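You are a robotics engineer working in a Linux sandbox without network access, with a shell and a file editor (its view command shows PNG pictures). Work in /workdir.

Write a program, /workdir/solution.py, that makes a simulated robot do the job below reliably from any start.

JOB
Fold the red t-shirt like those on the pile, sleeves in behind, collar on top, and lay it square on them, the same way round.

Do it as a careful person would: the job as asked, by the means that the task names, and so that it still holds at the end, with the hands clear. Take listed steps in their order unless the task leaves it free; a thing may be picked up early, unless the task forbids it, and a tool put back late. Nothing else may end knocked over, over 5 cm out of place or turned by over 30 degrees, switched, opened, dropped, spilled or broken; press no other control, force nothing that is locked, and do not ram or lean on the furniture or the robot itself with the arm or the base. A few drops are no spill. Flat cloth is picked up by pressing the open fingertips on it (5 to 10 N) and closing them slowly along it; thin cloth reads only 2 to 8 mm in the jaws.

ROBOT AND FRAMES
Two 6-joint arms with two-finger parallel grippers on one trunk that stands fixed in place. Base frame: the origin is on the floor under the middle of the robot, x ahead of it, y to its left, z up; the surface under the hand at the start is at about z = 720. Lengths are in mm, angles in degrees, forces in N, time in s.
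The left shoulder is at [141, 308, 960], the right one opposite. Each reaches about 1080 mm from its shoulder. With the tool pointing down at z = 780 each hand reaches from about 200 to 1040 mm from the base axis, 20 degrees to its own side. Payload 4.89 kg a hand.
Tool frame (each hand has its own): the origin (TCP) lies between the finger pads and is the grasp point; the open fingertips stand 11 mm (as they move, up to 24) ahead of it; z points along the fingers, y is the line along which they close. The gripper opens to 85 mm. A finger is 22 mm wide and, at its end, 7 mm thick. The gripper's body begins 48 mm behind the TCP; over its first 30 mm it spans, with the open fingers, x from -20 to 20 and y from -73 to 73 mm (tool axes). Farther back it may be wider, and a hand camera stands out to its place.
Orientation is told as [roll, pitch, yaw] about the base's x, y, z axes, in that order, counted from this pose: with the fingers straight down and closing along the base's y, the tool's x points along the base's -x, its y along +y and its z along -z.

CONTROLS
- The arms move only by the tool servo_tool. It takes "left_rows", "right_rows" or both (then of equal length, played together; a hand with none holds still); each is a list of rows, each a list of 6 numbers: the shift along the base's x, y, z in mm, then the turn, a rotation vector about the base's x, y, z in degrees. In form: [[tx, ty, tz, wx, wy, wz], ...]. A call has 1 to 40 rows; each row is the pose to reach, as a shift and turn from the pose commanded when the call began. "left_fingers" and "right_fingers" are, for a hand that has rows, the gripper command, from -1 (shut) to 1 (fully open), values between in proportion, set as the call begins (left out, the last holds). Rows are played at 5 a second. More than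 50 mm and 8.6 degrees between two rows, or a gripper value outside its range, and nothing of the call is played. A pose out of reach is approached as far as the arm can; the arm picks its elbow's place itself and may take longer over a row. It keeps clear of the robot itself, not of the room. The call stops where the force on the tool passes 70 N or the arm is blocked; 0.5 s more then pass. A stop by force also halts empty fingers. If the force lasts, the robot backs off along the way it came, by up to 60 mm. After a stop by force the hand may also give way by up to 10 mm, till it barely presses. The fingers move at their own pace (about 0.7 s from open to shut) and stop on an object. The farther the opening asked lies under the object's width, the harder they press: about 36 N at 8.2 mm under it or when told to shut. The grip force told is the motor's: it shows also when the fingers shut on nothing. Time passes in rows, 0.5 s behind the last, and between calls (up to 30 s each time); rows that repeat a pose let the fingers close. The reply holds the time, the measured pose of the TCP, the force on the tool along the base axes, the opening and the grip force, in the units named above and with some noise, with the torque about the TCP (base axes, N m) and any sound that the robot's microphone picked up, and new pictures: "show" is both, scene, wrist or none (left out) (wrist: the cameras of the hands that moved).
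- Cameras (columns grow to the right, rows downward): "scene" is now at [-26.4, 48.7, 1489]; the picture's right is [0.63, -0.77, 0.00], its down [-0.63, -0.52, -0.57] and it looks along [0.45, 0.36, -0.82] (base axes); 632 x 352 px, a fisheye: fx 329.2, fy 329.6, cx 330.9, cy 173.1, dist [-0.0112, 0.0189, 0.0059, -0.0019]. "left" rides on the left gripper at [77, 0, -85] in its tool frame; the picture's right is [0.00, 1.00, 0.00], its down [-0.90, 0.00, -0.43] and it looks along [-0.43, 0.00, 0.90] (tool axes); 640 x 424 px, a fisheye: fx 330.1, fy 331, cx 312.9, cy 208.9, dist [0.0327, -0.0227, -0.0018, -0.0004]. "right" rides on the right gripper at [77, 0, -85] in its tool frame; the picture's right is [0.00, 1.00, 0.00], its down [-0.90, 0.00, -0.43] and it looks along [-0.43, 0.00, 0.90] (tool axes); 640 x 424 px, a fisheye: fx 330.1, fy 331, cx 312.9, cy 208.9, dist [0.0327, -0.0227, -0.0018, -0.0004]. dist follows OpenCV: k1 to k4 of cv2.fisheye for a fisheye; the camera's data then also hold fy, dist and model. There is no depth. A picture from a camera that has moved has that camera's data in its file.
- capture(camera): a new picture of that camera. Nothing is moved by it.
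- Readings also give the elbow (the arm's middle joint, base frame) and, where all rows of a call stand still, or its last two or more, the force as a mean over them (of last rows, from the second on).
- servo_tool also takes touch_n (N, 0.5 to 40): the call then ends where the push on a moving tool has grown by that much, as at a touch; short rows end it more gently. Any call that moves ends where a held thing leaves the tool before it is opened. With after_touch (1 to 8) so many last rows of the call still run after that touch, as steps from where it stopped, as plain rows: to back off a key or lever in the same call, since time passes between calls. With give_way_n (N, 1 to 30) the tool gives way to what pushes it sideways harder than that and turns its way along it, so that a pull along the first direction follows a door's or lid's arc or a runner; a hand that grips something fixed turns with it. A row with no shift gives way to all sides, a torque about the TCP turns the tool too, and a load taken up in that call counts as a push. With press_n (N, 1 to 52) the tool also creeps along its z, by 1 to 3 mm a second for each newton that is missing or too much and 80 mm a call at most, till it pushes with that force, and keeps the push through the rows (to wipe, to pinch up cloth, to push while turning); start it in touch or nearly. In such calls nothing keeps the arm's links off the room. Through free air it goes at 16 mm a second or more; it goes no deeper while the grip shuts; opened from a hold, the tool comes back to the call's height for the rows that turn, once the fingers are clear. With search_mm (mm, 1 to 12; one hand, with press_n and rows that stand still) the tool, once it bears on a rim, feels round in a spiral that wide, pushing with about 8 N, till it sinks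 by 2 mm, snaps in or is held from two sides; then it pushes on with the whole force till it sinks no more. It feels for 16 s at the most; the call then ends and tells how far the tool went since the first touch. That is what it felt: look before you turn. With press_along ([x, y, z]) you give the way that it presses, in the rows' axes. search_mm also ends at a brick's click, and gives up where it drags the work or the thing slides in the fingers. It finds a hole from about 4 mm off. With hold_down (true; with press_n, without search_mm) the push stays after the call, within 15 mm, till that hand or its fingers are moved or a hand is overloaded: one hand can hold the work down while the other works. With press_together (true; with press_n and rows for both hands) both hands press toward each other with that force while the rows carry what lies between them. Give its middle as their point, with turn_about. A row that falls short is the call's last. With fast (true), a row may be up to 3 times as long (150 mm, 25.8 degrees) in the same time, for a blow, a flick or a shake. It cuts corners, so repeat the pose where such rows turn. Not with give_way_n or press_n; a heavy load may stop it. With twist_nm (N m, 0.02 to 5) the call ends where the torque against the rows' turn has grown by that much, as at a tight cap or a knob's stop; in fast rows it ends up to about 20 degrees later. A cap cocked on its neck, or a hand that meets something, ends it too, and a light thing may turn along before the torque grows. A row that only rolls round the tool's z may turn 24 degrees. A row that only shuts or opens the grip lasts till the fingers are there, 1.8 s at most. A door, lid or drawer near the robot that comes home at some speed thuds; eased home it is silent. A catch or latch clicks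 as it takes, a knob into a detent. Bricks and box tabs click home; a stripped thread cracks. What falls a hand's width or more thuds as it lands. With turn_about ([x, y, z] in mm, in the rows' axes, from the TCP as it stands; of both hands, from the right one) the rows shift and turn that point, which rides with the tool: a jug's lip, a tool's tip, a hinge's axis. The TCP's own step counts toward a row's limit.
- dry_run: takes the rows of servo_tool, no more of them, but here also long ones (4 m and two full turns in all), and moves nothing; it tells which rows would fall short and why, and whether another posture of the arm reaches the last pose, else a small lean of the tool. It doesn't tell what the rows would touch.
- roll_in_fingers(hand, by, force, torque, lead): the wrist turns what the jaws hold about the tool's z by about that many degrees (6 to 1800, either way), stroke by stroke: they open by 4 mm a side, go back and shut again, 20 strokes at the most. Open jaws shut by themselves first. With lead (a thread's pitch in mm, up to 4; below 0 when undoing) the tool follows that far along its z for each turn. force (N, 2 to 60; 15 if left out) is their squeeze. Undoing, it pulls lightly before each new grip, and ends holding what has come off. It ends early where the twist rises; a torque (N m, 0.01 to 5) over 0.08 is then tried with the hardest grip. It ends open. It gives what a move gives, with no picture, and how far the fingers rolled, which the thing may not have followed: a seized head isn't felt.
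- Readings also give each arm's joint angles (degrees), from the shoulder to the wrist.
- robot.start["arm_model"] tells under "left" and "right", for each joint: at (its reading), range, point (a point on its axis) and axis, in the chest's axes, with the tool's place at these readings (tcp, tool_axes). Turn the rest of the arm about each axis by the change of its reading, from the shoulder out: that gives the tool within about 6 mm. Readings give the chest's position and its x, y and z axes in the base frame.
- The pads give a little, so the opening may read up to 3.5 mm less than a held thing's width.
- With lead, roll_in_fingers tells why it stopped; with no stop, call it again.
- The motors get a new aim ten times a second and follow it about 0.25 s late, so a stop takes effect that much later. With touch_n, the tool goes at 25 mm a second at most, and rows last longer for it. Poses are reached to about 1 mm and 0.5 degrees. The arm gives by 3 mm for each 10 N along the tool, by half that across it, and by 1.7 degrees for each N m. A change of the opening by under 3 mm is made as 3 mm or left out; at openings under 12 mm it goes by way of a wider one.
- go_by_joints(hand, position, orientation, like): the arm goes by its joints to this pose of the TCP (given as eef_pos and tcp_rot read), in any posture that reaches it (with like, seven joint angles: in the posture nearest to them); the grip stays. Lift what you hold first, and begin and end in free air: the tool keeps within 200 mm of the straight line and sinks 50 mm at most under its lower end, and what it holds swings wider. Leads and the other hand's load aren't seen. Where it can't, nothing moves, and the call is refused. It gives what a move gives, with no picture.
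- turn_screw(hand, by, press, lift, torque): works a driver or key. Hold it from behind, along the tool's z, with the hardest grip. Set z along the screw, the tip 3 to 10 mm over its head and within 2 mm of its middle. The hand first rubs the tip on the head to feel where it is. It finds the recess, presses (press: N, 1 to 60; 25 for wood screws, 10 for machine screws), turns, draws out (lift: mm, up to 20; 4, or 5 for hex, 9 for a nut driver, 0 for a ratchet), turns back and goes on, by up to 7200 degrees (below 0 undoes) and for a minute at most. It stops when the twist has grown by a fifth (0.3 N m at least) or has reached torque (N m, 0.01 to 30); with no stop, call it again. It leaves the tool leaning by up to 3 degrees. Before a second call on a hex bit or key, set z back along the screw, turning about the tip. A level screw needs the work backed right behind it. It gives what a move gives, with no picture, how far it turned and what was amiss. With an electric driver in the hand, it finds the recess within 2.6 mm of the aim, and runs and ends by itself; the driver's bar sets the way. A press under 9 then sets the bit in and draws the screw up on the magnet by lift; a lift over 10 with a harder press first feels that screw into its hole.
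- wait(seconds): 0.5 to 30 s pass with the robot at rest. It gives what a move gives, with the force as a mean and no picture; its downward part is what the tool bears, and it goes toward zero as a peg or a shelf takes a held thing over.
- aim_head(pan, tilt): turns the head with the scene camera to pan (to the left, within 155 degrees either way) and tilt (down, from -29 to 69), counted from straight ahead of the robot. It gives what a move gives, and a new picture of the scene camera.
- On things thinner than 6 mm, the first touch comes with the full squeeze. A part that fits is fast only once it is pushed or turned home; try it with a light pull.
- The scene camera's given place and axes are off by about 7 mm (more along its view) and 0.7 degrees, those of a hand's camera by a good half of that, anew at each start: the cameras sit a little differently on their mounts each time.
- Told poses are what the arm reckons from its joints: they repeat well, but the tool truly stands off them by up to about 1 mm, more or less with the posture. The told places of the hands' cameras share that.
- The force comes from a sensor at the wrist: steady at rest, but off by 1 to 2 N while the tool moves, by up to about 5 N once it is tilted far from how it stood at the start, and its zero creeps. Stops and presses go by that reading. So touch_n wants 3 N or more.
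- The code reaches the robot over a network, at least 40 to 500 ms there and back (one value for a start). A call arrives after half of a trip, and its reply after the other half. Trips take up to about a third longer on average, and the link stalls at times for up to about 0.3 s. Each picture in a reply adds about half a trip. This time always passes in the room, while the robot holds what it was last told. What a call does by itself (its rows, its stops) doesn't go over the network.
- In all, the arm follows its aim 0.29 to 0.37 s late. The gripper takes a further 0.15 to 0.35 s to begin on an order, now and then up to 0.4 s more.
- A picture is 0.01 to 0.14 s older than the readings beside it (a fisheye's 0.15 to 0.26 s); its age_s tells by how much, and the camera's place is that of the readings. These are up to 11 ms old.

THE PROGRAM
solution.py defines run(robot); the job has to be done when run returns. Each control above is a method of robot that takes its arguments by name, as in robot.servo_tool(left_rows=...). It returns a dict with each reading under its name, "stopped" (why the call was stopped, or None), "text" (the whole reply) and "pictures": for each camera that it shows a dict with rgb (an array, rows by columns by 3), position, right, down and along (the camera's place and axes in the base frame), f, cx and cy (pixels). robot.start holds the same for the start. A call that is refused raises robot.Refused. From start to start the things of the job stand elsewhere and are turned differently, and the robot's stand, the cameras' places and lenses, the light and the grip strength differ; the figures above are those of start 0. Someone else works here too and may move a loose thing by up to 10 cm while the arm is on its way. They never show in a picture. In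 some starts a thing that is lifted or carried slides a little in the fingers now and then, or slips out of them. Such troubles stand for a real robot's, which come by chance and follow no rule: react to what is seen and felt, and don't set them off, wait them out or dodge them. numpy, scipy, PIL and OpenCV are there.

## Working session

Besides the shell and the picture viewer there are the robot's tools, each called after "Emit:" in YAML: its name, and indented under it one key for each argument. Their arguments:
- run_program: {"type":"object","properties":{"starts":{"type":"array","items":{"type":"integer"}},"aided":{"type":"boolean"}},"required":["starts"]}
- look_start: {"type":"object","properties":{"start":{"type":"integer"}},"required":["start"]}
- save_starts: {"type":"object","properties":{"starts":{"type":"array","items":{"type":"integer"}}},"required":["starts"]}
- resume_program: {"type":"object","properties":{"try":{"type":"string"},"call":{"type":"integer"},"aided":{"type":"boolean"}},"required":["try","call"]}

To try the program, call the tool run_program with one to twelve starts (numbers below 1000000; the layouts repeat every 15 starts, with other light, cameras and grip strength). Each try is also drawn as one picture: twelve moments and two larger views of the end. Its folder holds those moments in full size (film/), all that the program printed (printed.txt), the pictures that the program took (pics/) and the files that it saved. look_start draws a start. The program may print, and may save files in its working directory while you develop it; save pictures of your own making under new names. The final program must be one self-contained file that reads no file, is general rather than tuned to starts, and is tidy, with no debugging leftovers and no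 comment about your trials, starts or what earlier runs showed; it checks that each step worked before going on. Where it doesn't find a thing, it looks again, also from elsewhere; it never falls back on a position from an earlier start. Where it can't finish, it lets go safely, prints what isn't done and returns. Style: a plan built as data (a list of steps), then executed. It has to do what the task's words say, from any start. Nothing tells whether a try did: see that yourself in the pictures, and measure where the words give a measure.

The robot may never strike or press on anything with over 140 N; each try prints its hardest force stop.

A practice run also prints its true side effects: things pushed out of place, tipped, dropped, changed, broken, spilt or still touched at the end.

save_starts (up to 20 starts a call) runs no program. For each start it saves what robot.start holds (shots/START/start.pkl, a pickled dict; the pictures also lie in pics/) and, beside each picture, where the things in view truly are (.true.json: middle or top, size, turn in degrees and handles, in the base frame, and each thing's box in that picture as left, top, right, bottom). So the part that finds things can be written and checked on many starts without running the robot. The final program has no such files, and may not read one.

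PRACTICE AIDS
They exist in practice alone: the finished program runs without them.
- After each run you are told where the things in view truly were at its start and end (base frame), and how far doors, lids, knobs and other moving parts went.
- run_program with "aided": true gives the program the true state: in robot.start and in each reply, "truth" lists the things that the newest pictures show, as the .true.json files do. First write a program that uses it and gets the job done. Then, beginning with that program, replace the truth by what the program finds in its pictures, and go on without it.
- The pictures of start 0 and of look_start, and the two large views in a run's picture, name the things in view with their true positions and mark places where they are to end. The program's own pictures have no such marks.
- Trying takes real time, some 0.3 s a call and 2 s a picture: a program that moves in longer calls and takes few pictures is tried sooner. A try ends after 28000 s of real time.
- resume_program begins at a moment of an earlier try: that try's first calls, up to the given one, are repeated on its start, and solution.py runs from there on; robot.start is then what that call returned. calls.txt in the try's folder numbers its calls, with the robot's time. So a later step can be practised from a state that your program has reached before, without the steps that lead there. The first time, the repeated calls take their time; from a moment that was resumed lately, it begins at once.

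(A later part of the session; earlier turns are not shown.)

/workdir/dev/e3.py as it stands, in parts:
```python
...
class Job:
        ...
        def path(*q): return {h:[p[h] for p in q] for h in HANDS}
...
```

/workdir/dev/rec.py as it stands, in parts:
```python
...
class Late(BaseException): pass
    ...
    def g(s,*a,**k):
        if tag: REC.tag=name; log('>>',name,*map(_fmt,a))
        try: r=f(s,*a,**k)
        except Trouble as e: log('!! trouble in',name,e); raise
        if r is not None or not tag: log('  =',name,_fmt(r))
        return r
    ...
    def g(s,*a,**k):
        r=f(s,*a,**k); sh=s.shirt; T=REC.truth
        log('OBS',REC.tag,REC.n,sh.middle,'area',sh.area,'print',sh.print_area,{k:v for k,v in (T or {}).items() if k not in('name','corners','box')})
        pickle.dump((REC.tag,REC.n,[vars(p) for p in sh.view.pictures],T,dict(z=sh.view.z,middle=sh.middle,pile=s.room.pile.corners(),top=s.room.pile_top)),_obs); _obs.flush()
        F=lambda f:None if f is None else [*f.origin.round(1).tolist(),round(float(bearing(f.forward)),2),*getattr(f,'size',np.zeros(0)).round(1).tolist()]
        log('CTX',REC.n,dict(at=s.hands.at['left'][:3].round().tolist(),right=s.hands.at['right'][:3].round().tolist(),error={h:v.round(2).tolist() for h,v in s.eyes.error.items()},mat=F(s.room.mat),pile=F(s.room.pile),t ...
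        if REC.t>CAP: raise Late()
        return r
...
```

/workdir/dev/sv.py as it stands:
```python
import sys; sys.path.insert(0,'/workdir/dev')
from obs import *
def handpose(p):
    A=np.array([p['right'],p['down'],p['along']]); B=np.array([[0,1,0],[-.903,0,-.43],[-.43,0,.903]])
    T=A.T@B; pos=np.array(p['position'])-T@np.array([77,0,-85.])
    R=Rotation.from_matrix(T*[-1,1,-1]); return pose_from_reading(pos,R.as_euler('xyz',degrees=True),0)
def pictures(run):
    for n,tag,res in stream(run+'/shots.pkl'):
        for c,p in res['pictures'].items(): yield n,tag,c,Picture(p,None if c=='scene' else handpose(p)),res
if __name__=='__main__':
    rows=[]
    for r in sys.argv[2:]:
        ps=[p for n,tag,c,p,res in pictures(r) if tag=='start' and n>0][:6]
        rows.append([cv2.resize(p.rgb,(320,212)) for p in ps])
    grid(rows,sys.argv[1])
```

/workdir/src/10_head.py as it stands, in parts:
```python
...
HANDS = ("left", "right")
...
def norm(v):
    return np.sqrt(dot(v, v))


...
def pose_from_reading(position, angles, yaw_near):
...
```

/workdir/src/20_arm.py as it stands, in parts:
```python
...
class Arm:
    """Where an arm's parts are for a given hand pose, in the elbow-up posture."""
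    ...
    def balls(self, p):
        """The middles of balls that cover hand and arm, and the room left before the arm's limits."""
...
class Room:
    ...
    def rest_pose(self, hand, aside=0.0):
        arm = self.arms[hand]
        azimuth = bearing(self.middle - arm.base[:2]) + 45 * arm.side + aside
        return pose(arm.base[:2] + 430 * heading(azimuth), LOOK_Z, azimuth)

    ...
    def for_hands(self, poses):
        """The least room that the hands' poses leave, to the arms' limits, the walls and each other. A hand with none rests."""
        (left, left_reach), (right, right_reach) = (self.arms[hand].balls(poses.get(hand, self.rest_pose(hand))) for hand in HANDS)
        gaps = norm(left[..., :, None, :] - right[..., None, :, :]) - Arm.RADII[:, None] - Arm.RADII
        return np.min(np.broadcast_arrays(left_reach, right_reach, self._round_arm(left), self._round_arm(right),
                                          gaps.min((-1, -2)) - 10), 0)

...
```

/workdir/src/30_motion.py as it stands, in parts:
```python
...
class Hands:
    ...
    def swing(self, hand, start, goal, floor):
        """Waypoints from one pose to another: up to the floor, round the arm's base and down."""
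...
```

Emit:
run_program:
  starts: [30,31,32,34,35,36,37,38,39,41,44,56]
  aided: true

```text
start 30: the program ran to its end; ended at 579 s after 236 calls; force stops 0; side effects: none; picture: runs/025_start30/film.png
truly, at the start (base frame, mm): red t-shirt middle [660.0, 274.0, 746.0], its own corners (two of the hem, then the upper outer ends) [[677.0, 266.0, 721.0], [648.0, 326.0, 721.0], [628.0, 364.0, 725.0], [721.0, 196.0, 721.0]], the middle of its top edge [668.0, 389.0, 721.0], 24% lying open
truly, at the end (base frame, mm): red t-shirt middle [634.0, 318.0, 726.0], its own corners (two of the hem, then the upper outer ends) [[530.0, 275.0, 727.0], [733.0, 61.0, 727.0], [443.0, 199.0, 727.0], [724.0, 579.0, 732.0]], the middle of its top edge [528.0, 444.0, 722.0], 63% lying open
Could not fold its left side in behind: an arm did not get where it was sent.
Could not fold its left side in behind: an arm did not get where it was sent.
late
t 578.3

start 31: the program ran to its end; ended at 570 s after 289 calls; force stops 0; side effects: none; picture: runs/025_start31/film.png
truly, at the start (base frame, mm): red t-shirt middle [614.0, 126.0, 746.0], its own corners (two of the hem, then the upper outer ends) [[633.0, 125.0, 721.0], [583.0, 169.0, 721.0], [551.0, 197.0, 725.0], [699.0, 76.0, 721.0]], the middle of its top edge [578.0, 235.0, 721.0], 24% lying open; folded teal t-shirt middle [580.0, -341.0, 751.0], turned -96.0 degrees; folded yellow t-shirt middle [579.0, -342.0, 730.0], turned -98.0 degrees
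truly, at the end (base frame, mm): red t-shirt middle [635.0, 98.0, 726.0], its own corners (two of the hem, then the upper outer ends) [[599.0, 190.0, 721.0], [899.0, 199.0, 726.0], [580.0, 323.0, 722.0], [525.0, -163.0, 725.0]], the middle of its top edge [468.0, 92.0, 722.0], 68% lying open
Could not fold its left side in behind: the side is not folded straight.
Could not fold it in half and lay it on the pile: something sticks out of the folded shirt.
late
t 569.4

start 32: the program ran to its end; ended at 573 s after 259 calls; force stops 0; side effects: none; picture: runs/025_start32/film.png
truly, at the start (base frame, mm): red t-shirt middle [587.0, -317.0, 746.0], its own corners (two of the hem, then the upper outer ends) [[601.0, -330.0, 721.0], [589.0, -264.0, 721.0], [581.0, -223.0, 725.0], [624.0, -409.0, 721.0]], the middle of its top edge [626.0, -209.0, 721.0], 24% lying open; folded teal t-shirt middle [384.0, -684.0, 751.0], turned -145.0 degrees; folded yellow t-shirt middle [382.0, -683.0, 730.0], turned -147.0 degrees
truly, at the end (base frame, mm): red t-shirt middle [584.0, -85.0, 727.0], its own corners (two of the hem, then the upper outer ends) [[352.0, -77.0, 722.0], [364.0, -176.0, 722.0], [671.0, -18.0, 725.0], [704.0, -114.0, 722.0]], the middle of its top edge [780.0, -65.0, 722.0], 55% lying open
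late
t 571.8

start 34: the program ran to its end; ended at 563 s after 265 calls; force stops 0; side effects: none; picture: runs/025_start34/film.png
truly, at the start (base frame, mm): red t-shirt middle [610.0, 98.0, 746.0], its own corners (two of the hem, then the upper outer ends) [[629.0, 94.0, 721.0], [587.0, 146.0, 721.0], [560.0, 179.0, 725.0], [686.0, 34.0, 721.0]], the middle of its top edge [594.0, 212.0, 721.0], 24% lying open; folded teal t-shirt middle [598.0, -295.0, 751.0], turned -78.0 degrees; folded yellow t-shirt middle [597.0, -286.0, 730.0], turned -80.0 degrees
truly, at the end (base frame, mm): red t-shirt middle [593.0, -298.0, 774.0], its own corners (two of the hem, then the upper outer ends) [[670.0, -242.0, 773.0], [681.0, -356.0, 770.0], [647.0, -259.0, 778.0], [641.0, -312.0, 767.0]], the middle of its top edge [714.0, -283.0, 763.0], 30% lying open
late
t 563.1

start 35: the program ran to its end; ended at 288 s after 128 calls; force stops 0; side effects: none; picture: runs/025_start35/film.png
truly, at the start (base frame, mm): red t-shirt middle [763.0, 280.0, 746.0], its own corners (two of the hem, then the upper outer ends) [[782.0, 278.0, 721.0], [735.0, 325.0, 721.0], [704.0, 354.0, 725.0], [846.0, 226.0, 721.0]], the middle of its top edge [734.0, 391.0, 721.0], 24% lying open; folded teal t-shirt middle [826.0, -187.0, 751.0], turned -77.0 degrees; folded yellow t-shirt middle [825.0, -178.0, 730.0], turned -79.0 degrees
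truly, at the end (base frame, mm): red t-shirt middle [823.0, -186.0, 775.0], its own corners (two of the hem, then the upper outer ends) [[895.0, -116.0, 768.0], [908.0, -213.0, 785.0], [879.0, -146.0, 783.0], [886.0, -203.0, 773.0]], the middle of its top edge [938.0, -169.0, 763.0], 30% lying open
The folded shirt lies on the pile.
t 286.6

start 36: the program ran to its end; ended at 355 s after 167 calls; force stops 0; side effects: none; picture: runs/025_start36/film.png
truly, at the start (base frame, mm): red t-shirt middle [659.0, 150.0, 746.0], its own corners (two of the hem, then the upper outer ends) [[677.0, 144.0, 721.0], [641.0, 200.0, 721.0], [618.0, 235.0, 725.0], [728.0, 79.0, 721.0]], the middle of its top edge [654.0, 265.0, 721.0], 24% lying open; folded teal t-shirt middle [719.0, -170.0, 751.0], turned -105.0 degrees; folded yellow t-shirt middle [717.0, -168.0, 730.0], turned -107.0 degrees
truly, at the end (base frame, mm): red t-shirt middle [566.0, 293.0, 727.0], its own corners (two of the hem, then the upper outer ends) [[364.0, 435.0, 722.0], [341.0, 200.0, 742.0], [632.0, 114.0, 721.0], [671.0, 283.0, 721.0]], the middle of its top edge [758.0, 300.0, 722.0], 70% lying open
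Could not fold its left side in behind: the side is not folded straight.
Could not fold its left side in behind: an arm did not get where it was sent.
Could not spread the shirt out, face up: an arm did not get where it was sent.
Could not spread the shirt out, face up: an arm did not get where it was sent.
Could not spread the shirt out, face up: an arm did not get where it was sent.
Not done: spread the shirt out, face up; fold its left side in behind; fold its right side in behind; fold it in half and lay it on the pile; see that the shirt lies neatly; push the pile back to its place, if it was moved; see that the shirt still covers the pile.
t 354.5

start 37: the program ran to its end; ended at 581 s after 244 calls; force stops 0; side effects: none; picture: runs/025_start37/film.png
truly, at the start (base frame, mm): red t-shirt middle [665.0, 156.0, 746.0], its own corners (two of the hem, then the upper outer ends) [[680.0, 144.0, 721.0], [667.0, 210.0, 721.0], [659.0, 251.0, 725.0], [703.0, 65.0, 721.0]], the middle of its top edge [704.0, 265.0, 721.0], 24% lying open; folded teal t-shirt middle [587.0, -323.0, 751.0], turned -115.0 degrees; folded yellow t-shirt middle [585.0, -314.0, 730.0], turned -118.0 degrees
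truly, at the end (base frame, mm): red t-shirt middle [568.0, 133.0, 726.0], its own corners (two of the hem, then the upper outer ends) [[350.0, 219.0, 722.0], [328.0, 33.0, 732.0], [630.0, -59.0, 724.0], [678.0, 122.0, 721.0]], the middle of its top edge [768.0, 143.0, 722.0], 73% lying open
Could not see that the shirt lies neatly: something sticks out of the folded shirt.
late
t 579.5

start 38: the program ran to its end; ended at 564 s after 283 calls; force stops 3, the hardest at 70 N; side effects: beach pile was pushed out of place; picture: runs/025_start38/film.png
truly, at the start (base frame, mm): red t-shirt middle [440.0, -408.0, 746.0], its own corners (two of the hem, then the upper outer ends) [[452.0, -423.0, 721.0], [454.0, -356.0, 721.0], [454.0, -314.0, 725.0], [457.0, -505.0, 721.0]], the middle of its top edge [501.0, -310.0, 721.0], 24% lying open
truly, at the end (base frame, mm): red t-shirt middle [422.0, -241.0, 731.0], its own corners (two of the hem, then the upper outer ends) [[312.0, -33.0, 724.0], [562.0, -197.0, 728.0], [445.0, -510.0, 721.0], [331.0, -42.0, 726.0]], the middle of its top edge [445.0, -257.0, 722.0], 39% lying open
Could not see that the shirt lies neatly: the collar does not show in the middle on top.
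late
t 564.1

start 39: the program ran to its end; ended at 203 s after 107 calls; force stops 0; side effects: none; picture: runs/025_start39/film.png
truly, at the start (base frame, mm): red t-shirt middle [622.0, 74.0, 746.0], its own corners (two of the hem, then the upper outer ends) [[640.0, 70.0, 721.0], [597.0, 122.0, 721.0], [570.0, 154.0, 725.0], [699.0, 13.0, 721.0]], the middle of its top edge [602.0, 187.0, 721.0], 24% lying open; folded teal t-shirt middle [692.0, -231.0, 751.0], turned -80.0 degrees; folded yellow t-shirt middle [692.0, -222.0, 730.0], turned -83.0 degrees
truly, at the end (base frame, mm): red t-shirt middle [685.0, -241.0, 775.0], its own corners (two of the hem, then the upper outer ends) [[757.0, -182.0, 787.0], [771.0, -304.0, 767.0], [742.0, -213.0, 781.0], [733.0, -259.0, 770.0]], the middle of its top edge [800.0, -240.0, 763.0], 30% lying open
The folded shirt lies on the pile.
t 203.1

start 41: the program ran to its end; ended at 569 s after 252 calls; force stops 0; side effects: none; picture: runs/025_start41/film.png
truly, at the start (base frame, mm): red t-shirt middle [566.0, -467.0, 746.0], its own corners (two of the hem, then the upper outer ends) [[573.0, -485.0, 721.0], [595.0, -422.0, 721.0], [609.0, -382.0, 725.0], [552.0, -565.0, 721.0]], the middle of its top edge [655.0, -393.0, 721.0], 24% lying open; folded teal t-shirt middle [173.0, -756.0, 751.0], turned -111.0 degrees; folded yellow t-shirt middle [172.0, -753.0, 730.0], turned -113.0 degrees
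truly, at the end (base frame, mm): red t-shirt middle [526.0, -232.0, 728.0], its own corners (two of the hem, then the upper outer ends) [[359.0, -59.0, 722.0], [321.0, -176.0, 722.0], [647.0, -245.0, 725.0], [589.0, -325.0, 722.0]], the middle of its top edge [698.0, -321.0, 722.0], 52% lying open
late
t 568.5

start 44: the program ran to its end; ended at 355 s after 152 calls; force stops 0; side effects: none; picture: runs/025_start44/film.png
truly, at the start (base frame, mm): red t-shirt middle [609.0, 49.0, 746.0], its own corners (two of the hem, then the upper outer ends) [[626.0, 40.0, 721.0], [600.0, 101.0, 721.0], [583.0, 140.0, 725.0], [664.0, -33.0, 721.0]], the middle of its top edge [625.0, 163.0, 721.0], 24% lying open; folded teal t-shirt middle [718.0, -277.0, 751.0], turned -57.0 degrees; folded yellow t-shirt middle [713.0, -279.0, 730.0], turned -60.0 degrees
truly, at the end (base frame, mm): red t-shirt middle [712.0, -283.0, 779.0], its own corners (two of the hem, then the upper outer ends) [[704.0, -184.0, 785.0], [803.0, -320.0, 782.0], [753.0, -233.0, 787.0], [746.0, -240.0, 781.0]], the middle of its top edge [808.0, -232.0, 763.0], 29% lying open
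The folded shirt lies on the pile.
t 353.7

start 56: the program ran to its end; ended at 412 s after 184 calls; force stops 1, the hardest at 70 N; side effects: none; picture: runs/025_start56/film.png
truly, at the start (base frame, mm): red t-shirt middle [566.0, -467.0, 746.0], its own corners (two of the hem, then the upper outer ends) [[573.0, -485.0, 721.0], [595.0, -422.0, 721.0], [609.0, -382.0, 725.0], [552.0, -565.0, 721.0]], the middle of its top edge [655.0, -393.0, 721.0], 24% lying open; folded teal t-shirt middle [173.0, -756.0, 751.0], turned -111.0 degrees; folded yellow t-shirt middle [172.0, -753.0, 730.0], turned -113.0 degrees
truly, at the end (base frame, mm): red t-shirt middle [162.0, -767.0, 773.0], its own corners (two of the hem, then the upper outer ends) [[253.0, -732.0, 768.0], [208.0, -887.0, 743.0], [241.0, -757.0, 766.0], [181.0, -730.0, 791.0]], the middle of its top edge [284.0, -774.0, 763.0], 33% lying open
The folded shirt lies on the pile.
t 411.4
```

```bash
cd /workdir && ls runs | tail -13 && cat dev/sm.py
```

```text
024_start17
025_start30
025_start31
025_start32
025_start34
025_start35
025_start36
025_start37
025_start38
025_start39
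025_start41
025_start44
025_start56
import sys,re
for r in sys.argv[1:]:
    L=open(f'/workdir/runs/{r}/log.txt').read().split('\n'); out=[]; t=0
    for l in L:
        m=re.match(r'#\d+ \[(\d+)\] t=([\d.]+)',l)
        if m: t=float(m.group(2))
        if l.startswith('>> '): out.append(l.split()[1].replace('hold_by_','').replace('_onto_pile','').replace('draw_out','draw').replace('fold_side','side'))
        elif l.startswith('OBS'): m=re.search(r"'lies_open': ([\d.]+)",l); out[-1]+=f"#{l.split()[2]}"+(f"({float(m.group(1))*100:.0f})" if m else '')
        elif l.startswith('!!'):
            s='!'+' '.join(l.split()[4:])[:44]+'!'
            if not out[-1].startswith(s): out.append(s)
        elif 'has_moved True' in l: out.append('MOVED')
        elif ' STOP ' in l: out.append('STOP['+l.split(' STOP ')[1][:70]+']')
    print(r.split('start')[1],f't={t:.0f}:',' '.join(out)); print()
```

```bash
cd /workdir && python3 dev/sm.py 025_start{30,31,32,34,35,36,37,38,39,41,44,56}; cat dev/seq.py dev/fs.py
```

```text
30 t=578: survey#27(24) return_pile draw#37(51) ends#54(67) sleeves#72(73) hem#86(85) hem#100(84) hem#114(89) side !an arm did not get where it was sent!#131(74) return_pile draw#141(43) ends#161(69) sleeves#178(81) hem#192(88) side !an arm did not get where it was sent!#209(72) return_pile draw#220(45) ends#234(63)

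31 t=569: survey#26(24) return_pile draw#36(45) ends#53(63) sleeves#70(72) hem#84(87) side#98(73) !the side is not folded straight!#103(73) return_pile draw#113(46) ends#130(39) draw#140(41) ends#157(66) sleeves#174(71) hem#188(89) side#202(71) side#214(52) stack !something sticks out of the folded shirt!#219(52) return_pile draw#229(44) draw#239(42) draw#249(41) draw#259(41) draw#269(45) ends#286(68)

32 t=572: survey#26(24) return_pile draw#36(50) ends#53(66) sleeves#67(67) hem#81(85) hem#98(82) draw#108(38) draw#118(34) ends#135(57) sleeves#152(72) hem#166(89) draw#176(43) draw#186(48) ends#200(68) sleeves#217(71) hem#231(89) side#243(74) side#257(55)

34 t=563: survey#26(24) return_pile draw#36(47) ends#50(64) sleeves#67(70) hem#81(81) hem#95(81) hem#109(83) draw#119(39) ends#136(56) sleeves#153(75) hem#167(89) draw#177(32) draw#188(36) sleeves#205(90) hem#219(87) side#235(72) side#247(54) stack#262(30)

35 t=287: survey#26(24) return_pile draw#36(47) ends#53(59) sleeves#70(68) hem#84(89) side#98(74) side#110(52) stack#125(30) inspect return_pile return_pile

36 t=354: survey#26(24) return_pile draw#36(44) ends#50(73) hem#64(89) side#79(74) !the side is not folded straight!#84(74) return_pile draw#94(43) ends#111(63) sleeves#128(74) hem#142(88) side !an arm did not get where it was sent! return_pile

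37 t=580: survey#26(24) return_pile draw#36(43) ends#53(59) sleeves#70(68) hem#84(88) side#99(70) side#111(49) stack#126(30) inspect !something sticks out of the folded shirt!#131(30) return_pile take_off_pile#147(29) draw#157(32) draw#167(38) draw#177(48) sleeves#194(56) sleeves#212(71) hem#226(86) side#240(73)

38 t=564: survey#26(24) return_pile draw#36(46) draw#46(36) draw#56(37) ends#73(64) sleeves#90(70) hem#104(90) side#116(73) side#130(50) stack route_to_berth shove_pile#151(31) inspect !the collar does not show in the middle on to!#156(31) return_pile shove_pile STOP[stopped in row 14 (right hand): the force on the tool passed its limit]#167(31) shove_pile STOP[stopped in row 22 (right hand): the force on the tool passed its limit]#178(31) shove_pile !no hand gets behind the pile! take_off_pile#190(31) sleeves#207(56) draw#217(39) ends#237(60) sleeves STOP[stopped in row 7 (right hand): the force on the tool passed its limit ] !a move with the shirt was stopped, or the sh!#253(44) draw#263(32) ends#280(39)

39 t=203: survey#26(24) return_pile draw#36(45) ends#50(69) hem#64(90) side#77(73) side#89(52) stack#104(30) inspect return_pile return_pile

41 t=568: survey#26(24) return_pile draw#36(43) draw#46(32) draw#56(37) draw#69(34) draw#79(36) ends#99(63) sleeves#116(70) hem#130(86) hem#144(83) draw#154(43) draw#164(43) ends#181(65) sleeves#198(71) hem#212(81) hem#226(87) side#238(70) side#250(52)

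44 t=354: survey#26(24) return_pile draw#36(42) draw#46(50) ends#63(61) sleeves#80(86) hem#94(86) hem#108(84) side#122(71) side#134(50) stack#149(29) inspect return_pile return_pile

56 t=411: survey#26(24) return_pile draw#36(50) ends#53(65) sleeves#70(66) hem#84(84) hem#98(88) side#110(72) side#122(52) stack route_to_berth shove_pile STOP[stopped in row 11 (right hand): the force on the tool passed its limit] route_to_berth shove_pile route_to_berth shove_pile#157(33) inspect return_pile shove_pile#165(33) shove_pile#173(33) shove_pile#181(33) return_pile

import sys; sys.path.insert(0,'/workdir/dev')
from obs import *
half=float(sys.argv[2]); cell=float(sys.argv[3]); per=int(sys.argv[4]); ims=[]; flat=[]
for r in sys.argv[5:]:
    r,*sel=r.split(':'); row=[]
    for tag,n,ps,T in observations('runs/'+r):
        if sel and not any(tag.startswith(s) for s in sel[0].split(',')): continue
        z=T['centre'][2] if T else 724
        row.append(tile(ps,T,f"{r.split('start')[1]} {tag[:14]} #{n} {T['lies_open'] if T else ''}",half,cell,z)[0])
    if per<0: flat+=row
    else: ims+=[row[i:i+per] for i in range(0,len(row),per)]
if per<0: ims=[flat[i:i-per] for i in range(0,len(flat),-per)]
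grid(ims,sys.argv[1])
"""fs.py out RUN... : flat shirt and side folds, upright in the shirt's frame"""
import sys,re,ast; sys.path.insert(0,'/workdir/dev')
from sv import *
ims=[]
for r in sys.argv[2:]:
    O=list(observations('runs/'+r))
    for i,(tag,n,ps,T) in enumerate(O):
        nxt=O[i+1][0] if i+1<len(O) else ''
        if not(tag=='fold_side' or (nxt=='fold_side' and tag=='hold_by_hem')) or (i and n-O[i-1][1]<7): continue
        C=np.array(T['own_corners'])[:,:2]; neck=np.array(T['neck'][:2]); mid=np.array(T['centre'][:2])
        sh=Shirt(TopView(ps,mid,400,727,2.)); 
        f=unit(neck-C[:2].mean(0)) if tag!='fold_side' else unit(neck-(C[:2].mean(0)))
        if tag=='fold_side': f=Rectangle.fitted(sh.outline.ring).facing(f).forward
        F=Frame(neck,f); a=np.arange(50,-450,-2.); c=np.arange(200,-200,-2.); pts=F.at(a[:,None]+0*c,c[None]+0*a[:,None]); v=TopView(ps,mid,400,727,1.5)
        im=cv2.remap(v.rgb,v.cells(pts)[...,::-1].astype('f4'),None,cv2.INTER_LINEAR)
        for s in (94,-94): cv2.line(im,(100+s//2,14),(100+s//2,250),(255,255,255),1)
        for col,q in zip(((0,255,255),(0,255,255),(255,255,0),(255,255,0)),C): l=F.local(q); cv2.circle(im,(int(100-l[1]/2),int(25-l[0]/2)),2,col,-1)
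        cv2.putText(im,f"{r.split('start')[1]} #{n} {tag[-4:]}",(2,12),0,.45,(255,255,255)); ims.append(im)
grid([ims[i:i+9] for i in range(0,len(ims),9)],sys.argv[1])
```

```bash
cd /workdir && export OMP_NUM_THREADS=1 && rm -f view/*.png; python3 dev/seq.py view/a.png 330 3.3 -9 025_start30 025_start32 025_start34; python3 dev/fs.py view/b.png 025_start{30,31,32,34,35,36,37,38,39,41,44,56}; python3 dev/fin.py view/c.png 025_start{34,35,37,38,39,44} | cut -c1-250
```

```text
025_start34 262 stac back    3 front   14 right   -9 left   11 fit [224. 195.] turn 1.6 out 12 | mid [-5.  1.] top 795.0 hem [[77.0, 48.0], [76.0, -66.0]] neck [117.   3.] pile [-1. -0.] 1.3
025_start35 125 stac back    3 front   10 right   -7 left   10 fit [222. 195.] turn 0.5 out 10 | mid [-3.  2.] top 798.0 hem [[83.0, 54.0], [74.0, -44.0]] neck [113.  -8.] pile [-2.  1.] 0.4
025_start37 126 stac back    3 front   -1 right  -15 left   23 fit [217. 189.] turn -3.6 out 26 | mid [-8. -2.] top 804.0 hem [[51.0, 113.0], [31.0, -99.0]] neck [105. -14.] pile [-1.  1.] -0.3Traceback (most recent call last):
  File "/workdir/dev/fin.py", line 14, in <module>
    sh=Shirt(TopView(ps,P.origin,220,772,1.)); L=P.local(sh.outline.ring); K=Rectangle.fitted(sh.outline.ring).facing(P.forward)
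  File "<string>", line 728, in __init__
obs.Trouble: the red shirt is not in sight
```

View /workdir/view/a.png

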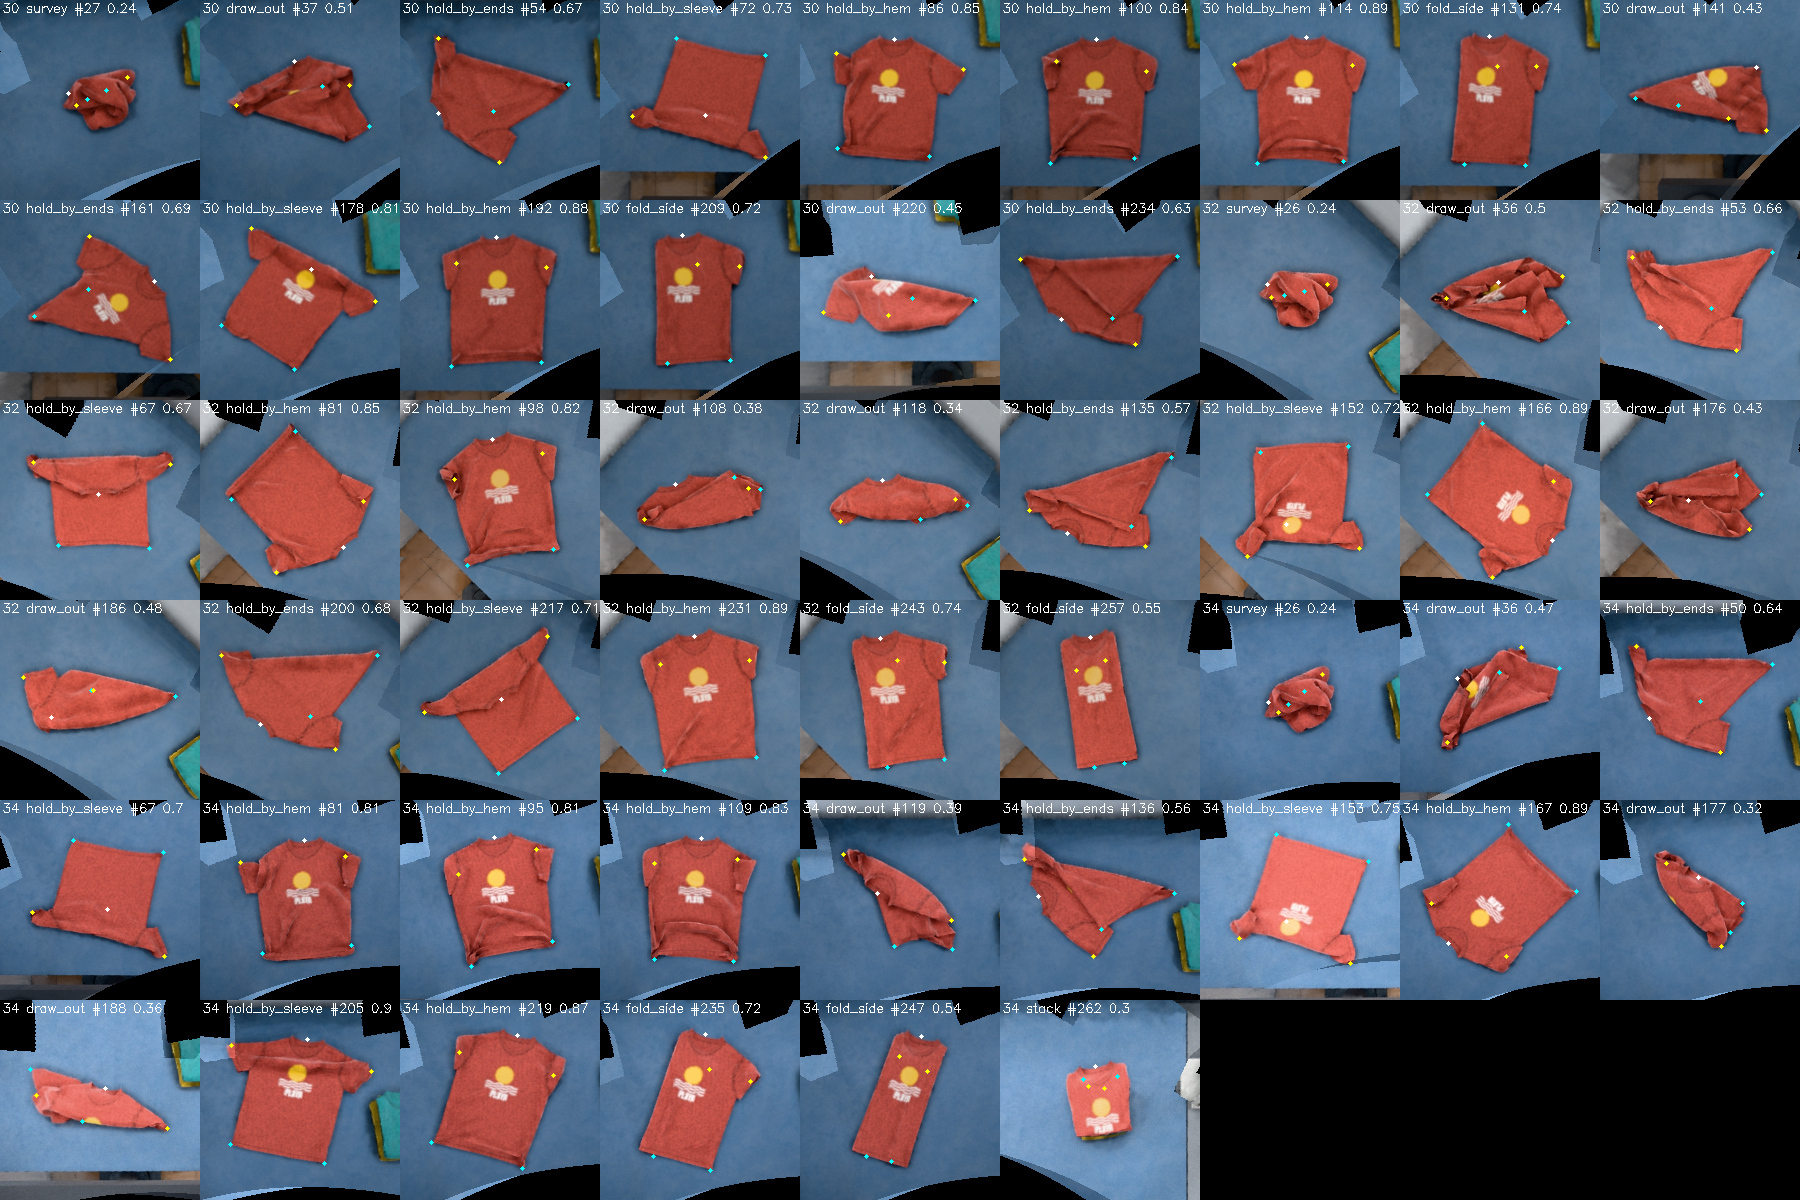

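View /workdir/view/b.png

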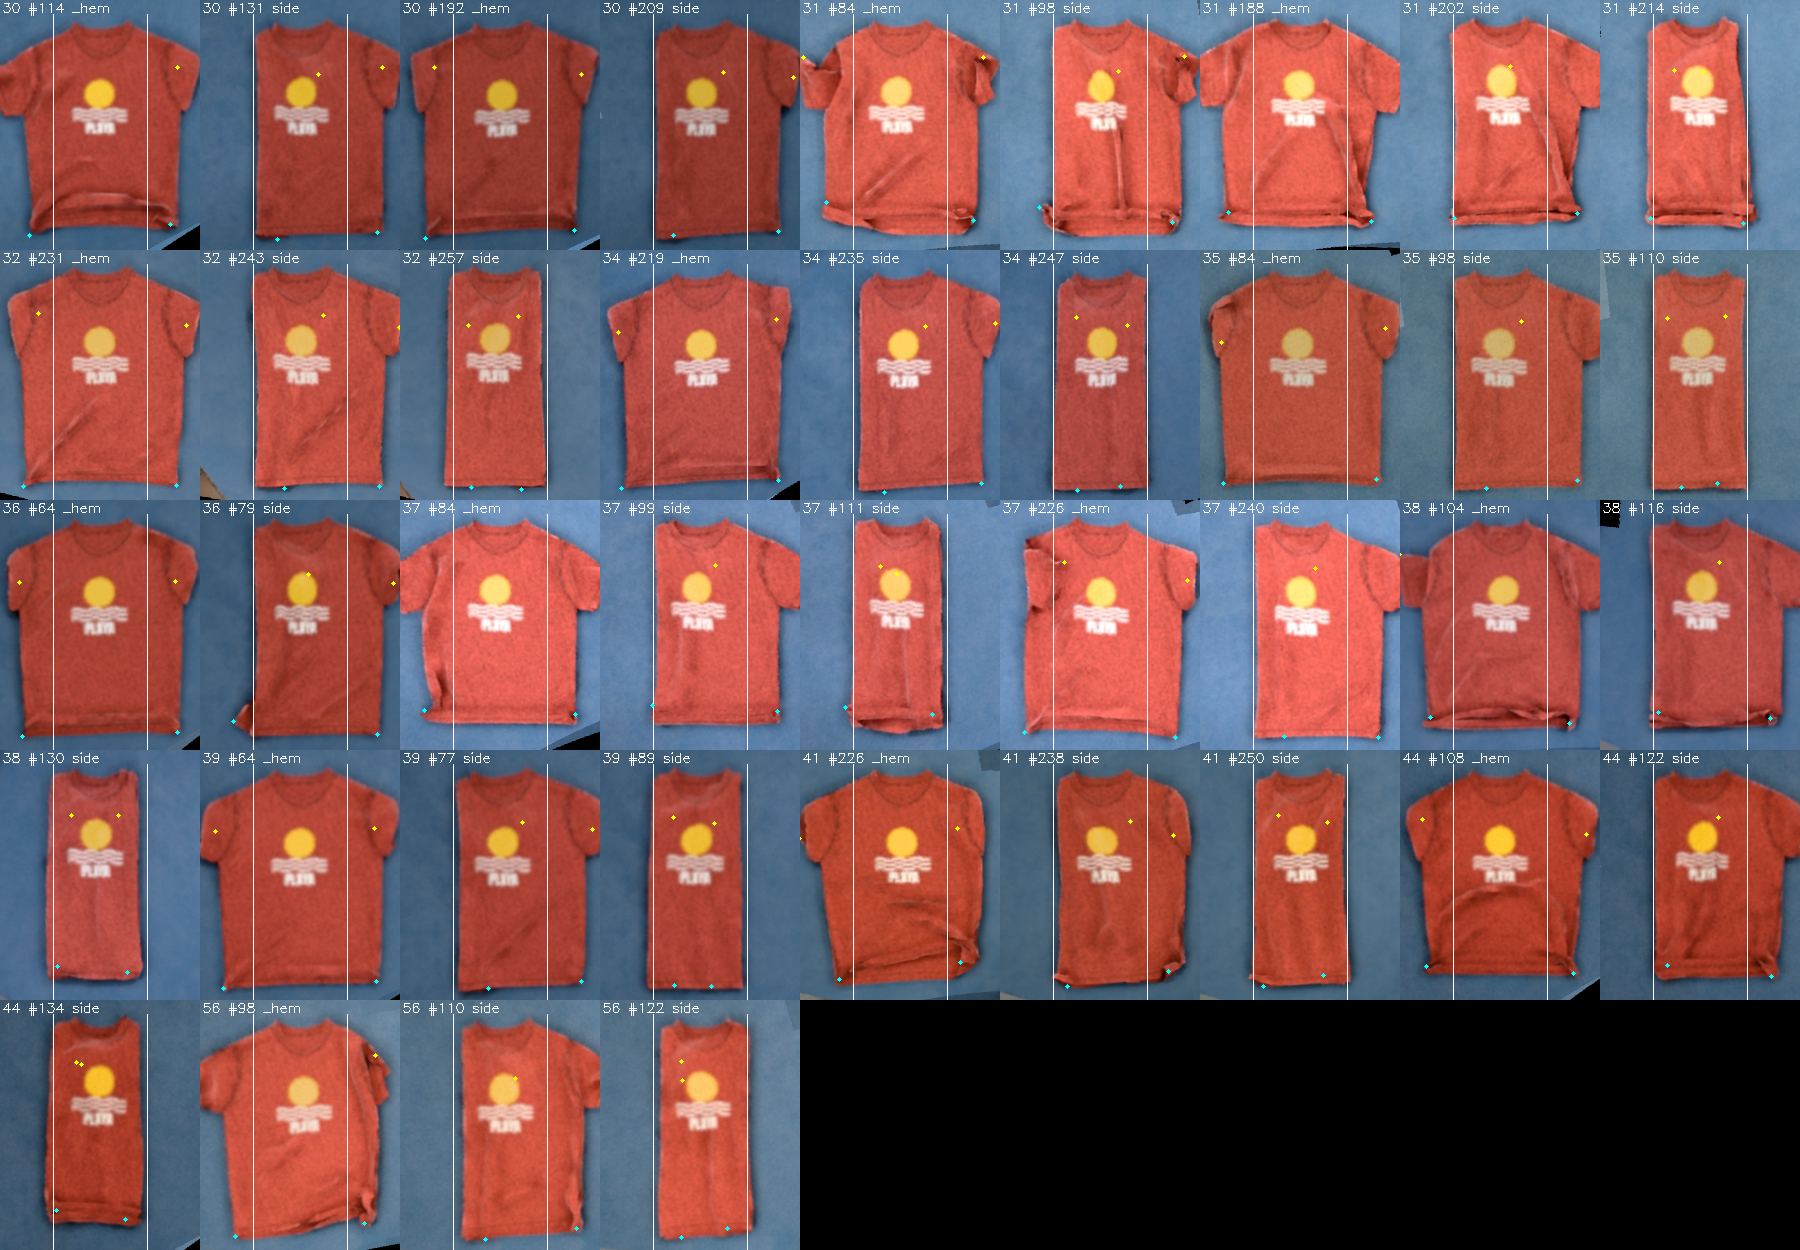

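```bash
cd /workdir && grep -n -B22 -A14 'trouble in fold_side an arm' runs/025_start30/log.txt | grep -v 'CTX\|OBS' | cut -c1-330 | head -48; echo ...; grep -n -B16 -A42 'trouble in fold_side an arm' runs/025_start36/log.txt | grep -v 'CTX\|OBS' | cut -c1-330
```

```text
133-  = find_hem (F([330.8 294.9] -2.2) 0.94)
134-  = neck [722.7 279.1]
135-  = flat_frame F([330.8 294.9] -2.3)
136->> fold_side 1 25 3
137-  = neck [722.7 279.1]
138-#115 [1963] t=278.3 n=8 right=-0.06  |r 351 386 812.7 r 0 0 -3 F 0 -0 1 w40.2
139-#116 [1967] t=281.4 n=7 left=-0.06  |l 700 371 810.9 r 0 0 -3 F -0 0 -0 w39.8
140-   dry: every row is in reach
141-  = can_follow True
142-  = has_moved False
143-  = has_moved False
144-#119 [1973] t=283.8 n=1   |l 700 371 765.2 r 0 0 -3 F -0 0 0 w39.8 |r 350 386 766.4 r 0 0 -3 F 0 1 1 w40.2
145-#120 [1987] t=285.9 n=6 touch_n=6 touch |l 700 371 744.6 r 0 0 -3 F -0 -0 2 w39.8
146-#121 [2015] t=288.3 n=6 touch_n=6 touch |r 350 386 745.2 r 0 0 -3 F 0 -0 3 w40.6
147-#122 [2104] t=294.2 n=1 left=-1.0 right=-1.0  |l 700 371 746.1 r 0 0 -3 F -0 0 4 w3.9 |r 351 386 746.7 r 0 0 -3 F 0 -0 5 w3.9
148-#123 [2182] t=299.9 n=19   |l 715 393 755.6 r -0 12 -3 F -0 0 0 w3.9 |r 346 412 754.5 r -0 12 -3 F 1 -0 0 w3.9
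149-#124 [2220] t=303.2 n=9 left=-0.29 right=-0.29  |l 716 433 845.9 r -0 12 -3 F -0 0 -1 w30.0 |r 346 448 844.6 r 12 9 -2 F 0 0 0 w30.0
150-#125 [2223] t=305.6 n=7 left=1.0  |l 435 367 1219.9 r -11 6 29 F 0 -1 1 w85.0
151-#126 [2228] t=307.6 n=8 right=1.0  |r 387 371 927.6 r 13 6 4 F 0 0 1 w85.0
152-      right hand out of reach, approached as far as the arm can: row 2 (row 2: the arm would meet the other arm; short by 33.0 mm and 2.0 degrees)
153:!! trouble in fold_side an arm did not get where it was sent
154-#127 [2231] t=310.3 n=6 left=0.18  |l 436 368 1223.3 r -12 6 30 F 6 -0 9 w51.1
155-      the right wrist leant on something, up to 15 N
156-#128 [2234] t=312.8 n=6 right=0.18  |r 387 371 926.1 r 13 6 4 F 0 0 1 w50.3
157-      the right wrist leant on something, up to 9 N
158-  = put_down None
159-#129 [2239] t=316.9 n=8 left=1.0 right=1.0  |l 436 368 1224.9 r -13 6 29 F 0 -1 1 w85.0 |r 462 86 1219.5 r 16 -6 29 F 0 1 1 w85.0
160-      the right wrist leant on something, up to 8 N
163->> return_pile
164-  = find_hem (F([320.6 332.8] -2.7) 0.63)
165-  = find_sleeve (F([722.7 359.3] -153.2) 0.78 -1)
166->> draw_out [327.5 438.2]
167-#132 [2250] t=322.4 n=8 left=0.06  |l 340 423 810.3 r 3 -2 128 F 0 0 1 w45.2 |r 489 -391 1219.6 r 0 -0 4 F 0 -0 0 w85.0
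--
236-  = find_hem (F([341.5 298.1] 1.1) 0.92)
237-  = neck [742.2 299.2]
238-  = flat_frame F([341.5 298.1] 0.2)
239->> fold_side 1 25 3
240-  = neck [742.2 299.2]
241-#193 [3510] t=474.4 n=8 right=-0.06  |r 356 391 810.6 r -0 0 -1 F 0 -1 1 w40.6
242-#194 [3515] t=477.7 n=8 left=-0.06  |l 716 388 811.2 r -0 0 -0 F 0 -0 0 w40.2
243-   dry: every row is in reach
244-  = can_follow True
245-  = has_moved False
246-  = has_moved False
247-#197 [3521] t=479.9 n=1   |l 716 389 764.7 r -0 -0 -0 F -0 -0 0 w40.2 |r 356 390 764.2 r -0 0 -1 F 0 0 0 w40.6
248-#198 [3531] t=482.2 n=6 touch_n=6 touch |l 716 388 744.6 r -0 -0 -0 F -1 -0 2 w40.2
249-#199 [3547] t=484.4 n=6 touch_n=6 touch |r 357 390 745.1 r -0 0 -1 F 0 -1 3 w40.6
...
181-  = neck [756.1 255.9]
182-#143 [2323] t=302.1 n=8 right=-0.06  |r 360 384 811.5 r -0 0 -6 F 0 1 0 w40.5
183-#144 [2327] t=305.3 n=8 left=-0.06  |l 739 347 809.9 r 0 0 -6 F -0 -1 -0 w40.5
184-   dry: every row is in reach
185-  = can_follow True
186-  = has_moved False
187-  = has_moved False
188-#147 [2335] t=306.6 n=1   |l 738 347 764.9 r 0 -0 -6 F -1 -0 0 w40.5 |r 361 385 765.3 r 0 0 -6 F -0 1 1 w40.5
189-#148 [2357] t=308.6 n=6 touch_n=6 touch |l 739 347 744.9 r 0 -0 -6 F -0 -0 1 w40.5
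190-#149 [2380] t=310.6 n=6 touch_n=6 touch |r 361 385 744.5 r 0 0 -6 F 0 1 2 w40.5
191-#150 [2466] t=316.3 n=1 left=-1.0 right=-1.0  |l 739 347 746.1 r 0 -0 -6 F -0 -1 2 w3.7 |r 361 385 745.6 r -0 0 -5 F -1 1 4 w2.7
192-#151 [2536] t=320.9 n=19   |l 748 371 755.4 r 0 12 -6 F -0 -0 0 w3.1 |r 365 410 755.2 r -0 12 -6 F 1 0 1 w2.7
193-#152 [2573] t=323.9 n=9 left=-0.29 right=-0.29  |l 752 411 845.4 r 0 12 -6 F 0 -1 -0 w30.3 |r 367 445 844.9 r 12 9 -5 F -0 1 1 w29.9
194-#153 [2580] t=326.2 n=8 left=1.0  |l 462 345 1220.3 r -11 6 26 F -0 -0 -0 w85.3
195-#154 [2583] t=327.9 n=8 right=1.0  |r 410 363 930.4 r 14 6 2 F -0 1 1 w85.3
196-      right hand out of reach, approached as far as the arm can: row 2 (row 2: the arm would meet the other arm; short by 29.0 mm and 2.0 degrees)
197:!! trouble in fold_side an arm did not get where it was sent
198-#155 [2586] t=330.4 n=6 left=0.18  |l 465 343 1225.1 r -13 6 26 F 9 -6 13 w52.7
199-      the right wrist leant on something, up to 19 N
200-#156 [2591] t=332.9 n=6 right=0.18  |r 408 364 926.4 r 13 7 2 F -0 0 1 w50.0
201-      the right wrist leant on something, up to 18 N
202-  = put_down None
203-#157 [2595] t=336.0 n=8 left=1.0 right=1.0  |l 466 342 1228.2 r -14 6 27 F -1 -0 -0 w85.3 |r 410 363 930.3 r 14 6 2 F -0 0 1 w85.3
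204-      right hand out of reach, approached as far as the arm can: row 2 (row 2: the arm would meet the other arm; short by 65.0 mm and 4.0 degrees) / the right wrist leant on something, up to 15 N
205-#158 [2598] t=338.5 n=6 left=0.18  |l 466 342 1228.3 r -14 6 27 F -0 0 0 w50.3
206-#159 [2601] t=341.0 n=6 right=0.18  |r 410 363 930.3 r 14 6 2 F -1 0 1 w50.3
207-  = put_down None
208-#160 [2605] t=342.9 n=8 left=1.0 right=1.0  |l 466 342 1228.3 r -14 6 27 F -1 -0 -0 w85.3 |r 410 363 930.3 r 14 6 2 F -1 0 1 w85.3
209-      right hand out of reach, approached as far as the arm can: row 2 (row 2: the arm would meet the other arm; short by 65.0 mm and 4.0 degrees)
210-#161 [2609] t=345.4 n=6 left=0.18  |l 466 342 1228.3 r -14 6 27 F -1 -0 -0 w50.3
211-#162 [2612] t=347.9 n=6 right=0.18  |r 410 363 930.3 r 14 6 2 F -1 0 1 w50.3
212-  = put_down None
213-#163 [2615] t=349.5 n=8 left=1.0 right=1.0  |l 466 342 1228.3 r -14 6 27 F -1 -0 -0 w85.3 |r 410 363 930.3 r 14 6 2 F -1 0 1 w85.3
214-      right hand out of reach, approached as far as the arm can: row 2 (row 2: the arm would meet the other arm; short by 65.0 mm and 4.0 degrees)
215-#164 [2618] t=352.0 n=6 left=0.18  |l 466 342 1228.3 r -14 6 27 F -0 0 -0 w50.3
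216-#165 [2621] t=354.5 n=6 right=0.18  |r 410 363 930.3 r 14 6 2 F -1 1 1 w50.3
217-  = put_down None
218->> return_pile
219-TRUTH {'red t-shirt': ([566.0, 293.0, 727.0], None), 'folded teal t-shirt': ([719.0, -170.0, 751.0], -105.0), 'folded yellow t-shirt': ([717.0, -168.0, 730.0], -107.0)}
```

```bash
cd /workdir && export OMP_NUM_THREADS=1 && cat > dev/k18.py <<'EOF'
import sys; sys.path.insert(0,'/workdir/dev'); from h3 import *
np.set_printoptions(precision=0,suppress=True,linewidth=220)
J=job(0); R=J.room; H=J.hands
H.at={'left':pose_from_reading([716,433,846],[0,12,-3],0),'right':pose_from_reading([346,448,845],[12,9,-2],0)}
goals={'left':pose_from_reading([435,367,1220],[-11,6,29],30),'right':pose_from_reading([462,86,1220],[16,-6,29],30)}
print('now',R.for_hands(H.at),'goal',R.for_hands(goals))
rest={h:R.rest_pose(h) for h in HANDS}
routes=[[goals], *([{hand: goals[hand]} for hand in order] for order in (HANDS, HANDS[::-1])),*([{b: rest[b]}, {a: goals[a]}, {b: goals[b]}] for a, b in (HANDS, HANDS[::-1])), [rest, goals]]
for route,floor in itertools.product(routes,(850,1000)):
    at=dict(H.at); o=[]
    for st in route:
        leg={h:H.swing(h,at[h],g,floor) for h,g in st.items()}; o.append((list(st),R.for_hands({**at,**leg}).round().astype(int).tolist())); at.update(st)
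    print(floor,o)
for name,a in (('stuck30',{'left':goals['left'],'right':pose_from_reading([387,371,927.6],[13,6,4],0)}),('stuck36',{'left':pose_from_reading([462,345,1220],[-11,6,26],0),'right':pose_from_reading([410,363,930],[14,6,2],0)})):
    B={h:arms[h].balls(a[h])[0] for h in a}; g=norm(B['left'][:,None]-B['right'][None])-Arm.RADII[:,None]-Arm.RADII; i=np.unravel_index(g.argmin(),g.shape); print(name,R.for_hands(a),i,B['left'][i[0]],B['right'][i[1]])
EOF
python3 dev/k18.py; grep -h "leant\|would meet\|out of reach\|blocked" runs/025_*/log.txt | cut -c1-200 | sort | uniq -c | sort -rn | head -30
```

```text
now -2.671836337644123 goal 119.76631611103858
850 [(['left', 'right'], [-6, 33, 71, 55, 73, 118, 120, 120])]
1000 [(['left', 'right'], [-38, 21, 49, 55, 73, 109, 120, 120])]
850 [(['left'], [-1, 27, 27, 27, 27, 27, 27, 27]), (['right'], [26, -2, 15, 55, 90, 119, 120, 120])]
1000 [(['left'], [27, 27, 27, 27, 27, 27, 27, 27]), (['right'], [-45, -45, -7, 28, 67, 109, 120, 120])]
850 [(['right'], [-7, -10, 6, 29, 80, 95, 120, 120]), (['left'], [120, 120, 120, 120, 120, 120, 120, 120])]
1000 [(['right'], [-62, -64, -36, 19, 50, 87, 120, 120]), (['left'], [120, 120, 120, 120, 120, 120, 120, 120])]
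850 [(['right'], [-7, 78, 123, 161, 190, 190, 190, 190]), (['left'], [189, 202, 198, 191, 184, 176, 160, 160]), (['right'], [160, 160, 160, 156, 142, 130, 120, 120])]
1000 [(['right'], [-62, 32, 80, 120, 157, 189, 190, 190]), (['left'], [136, 168, 195, 191, 184, 176, 160, 160]), (['right'], [160, 160, 160, 156, 142, 130, 120, 120])]
850 [(['left'], [-1, 27, 27, 27, 27, 27, 26, 26]), (['right'], [26, 33, 76, 108, 121, 125, 120, 120]), (['left'], [120, 120, 120, 120, 120, 120, 120, 120])]
1000 [(['left'], [27, 27, 27, 27, 27, 27, 26, 26]), (['right'], [-9, 21, 49, 73, 93, 109, 120, 120]), (['left'], [120, 120, 120, 120, 120, 120, 120, 120])]
850 [(['left', 'right'], [-6, 78, 123, 151, 190, 171, 183, 183]), (['left', 'right'], [183, 192, 172, 156, 142, 130, 120, 120])]
1000 [(['left', 'right'], [-38, 37, 80, 120, 157, 171, 183, 183]), (['left', 'right'], [183, 192, 172, 156, 142, 130, 120, 120])]
stuck30 -6.6106367892644755 (np.int64(0), np.int64(6)) [ 435.  367. 1220.] [ 417.  316. 1172.]
stuck36 -11.535605366916897 (np.int64(0), np.int64(6)) [ 462.  345. 1220.] [ 438.  303. 1173.]
      3       the right wrist leant on something, up to 8 N
      2       the right wrist leant on something, up to 15 N
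      2       right hand out of reach, approached as far as the arm can: row 2 (row 2: the arm would meet the other arm; short by 65.0 mm and 4.0 degrees)
      1       the right wrist leant on something, up to 9 N
      1       the right wrist leant on something, up to 19 N
      1       the right wrist leant on something, up to 18 N
      1       right hand out of reach, approached as far as the arm can: row 2 (row 2: the arm would meet the other arm; short by 65.0 mm and 4.0 degrees) / the right wrist leant on something, up to 15 N
      1       right hand out of reach, approached as far as the arm can: row 2 (row 2: the arm would meet the other arm; short by 33.0 mm and 2.0 degrees)
      1       right hand out of reach, approached as far as the arm can: row 2 (row 2: the arm would meet the other arm; short by 29.0 mm and 2.0 degrees)
      1       right hand out of reach, approached as far as the arm can: row 2 (row 2: the arm would meet the other arm; short by 25.0 mm and 1.0 degrees)
      1       left hand out of reach, approached as far as the arm can: row 8 (row 8: the arm would meet the other arm; short by 4.0 mm and 1.0 degrees)
```

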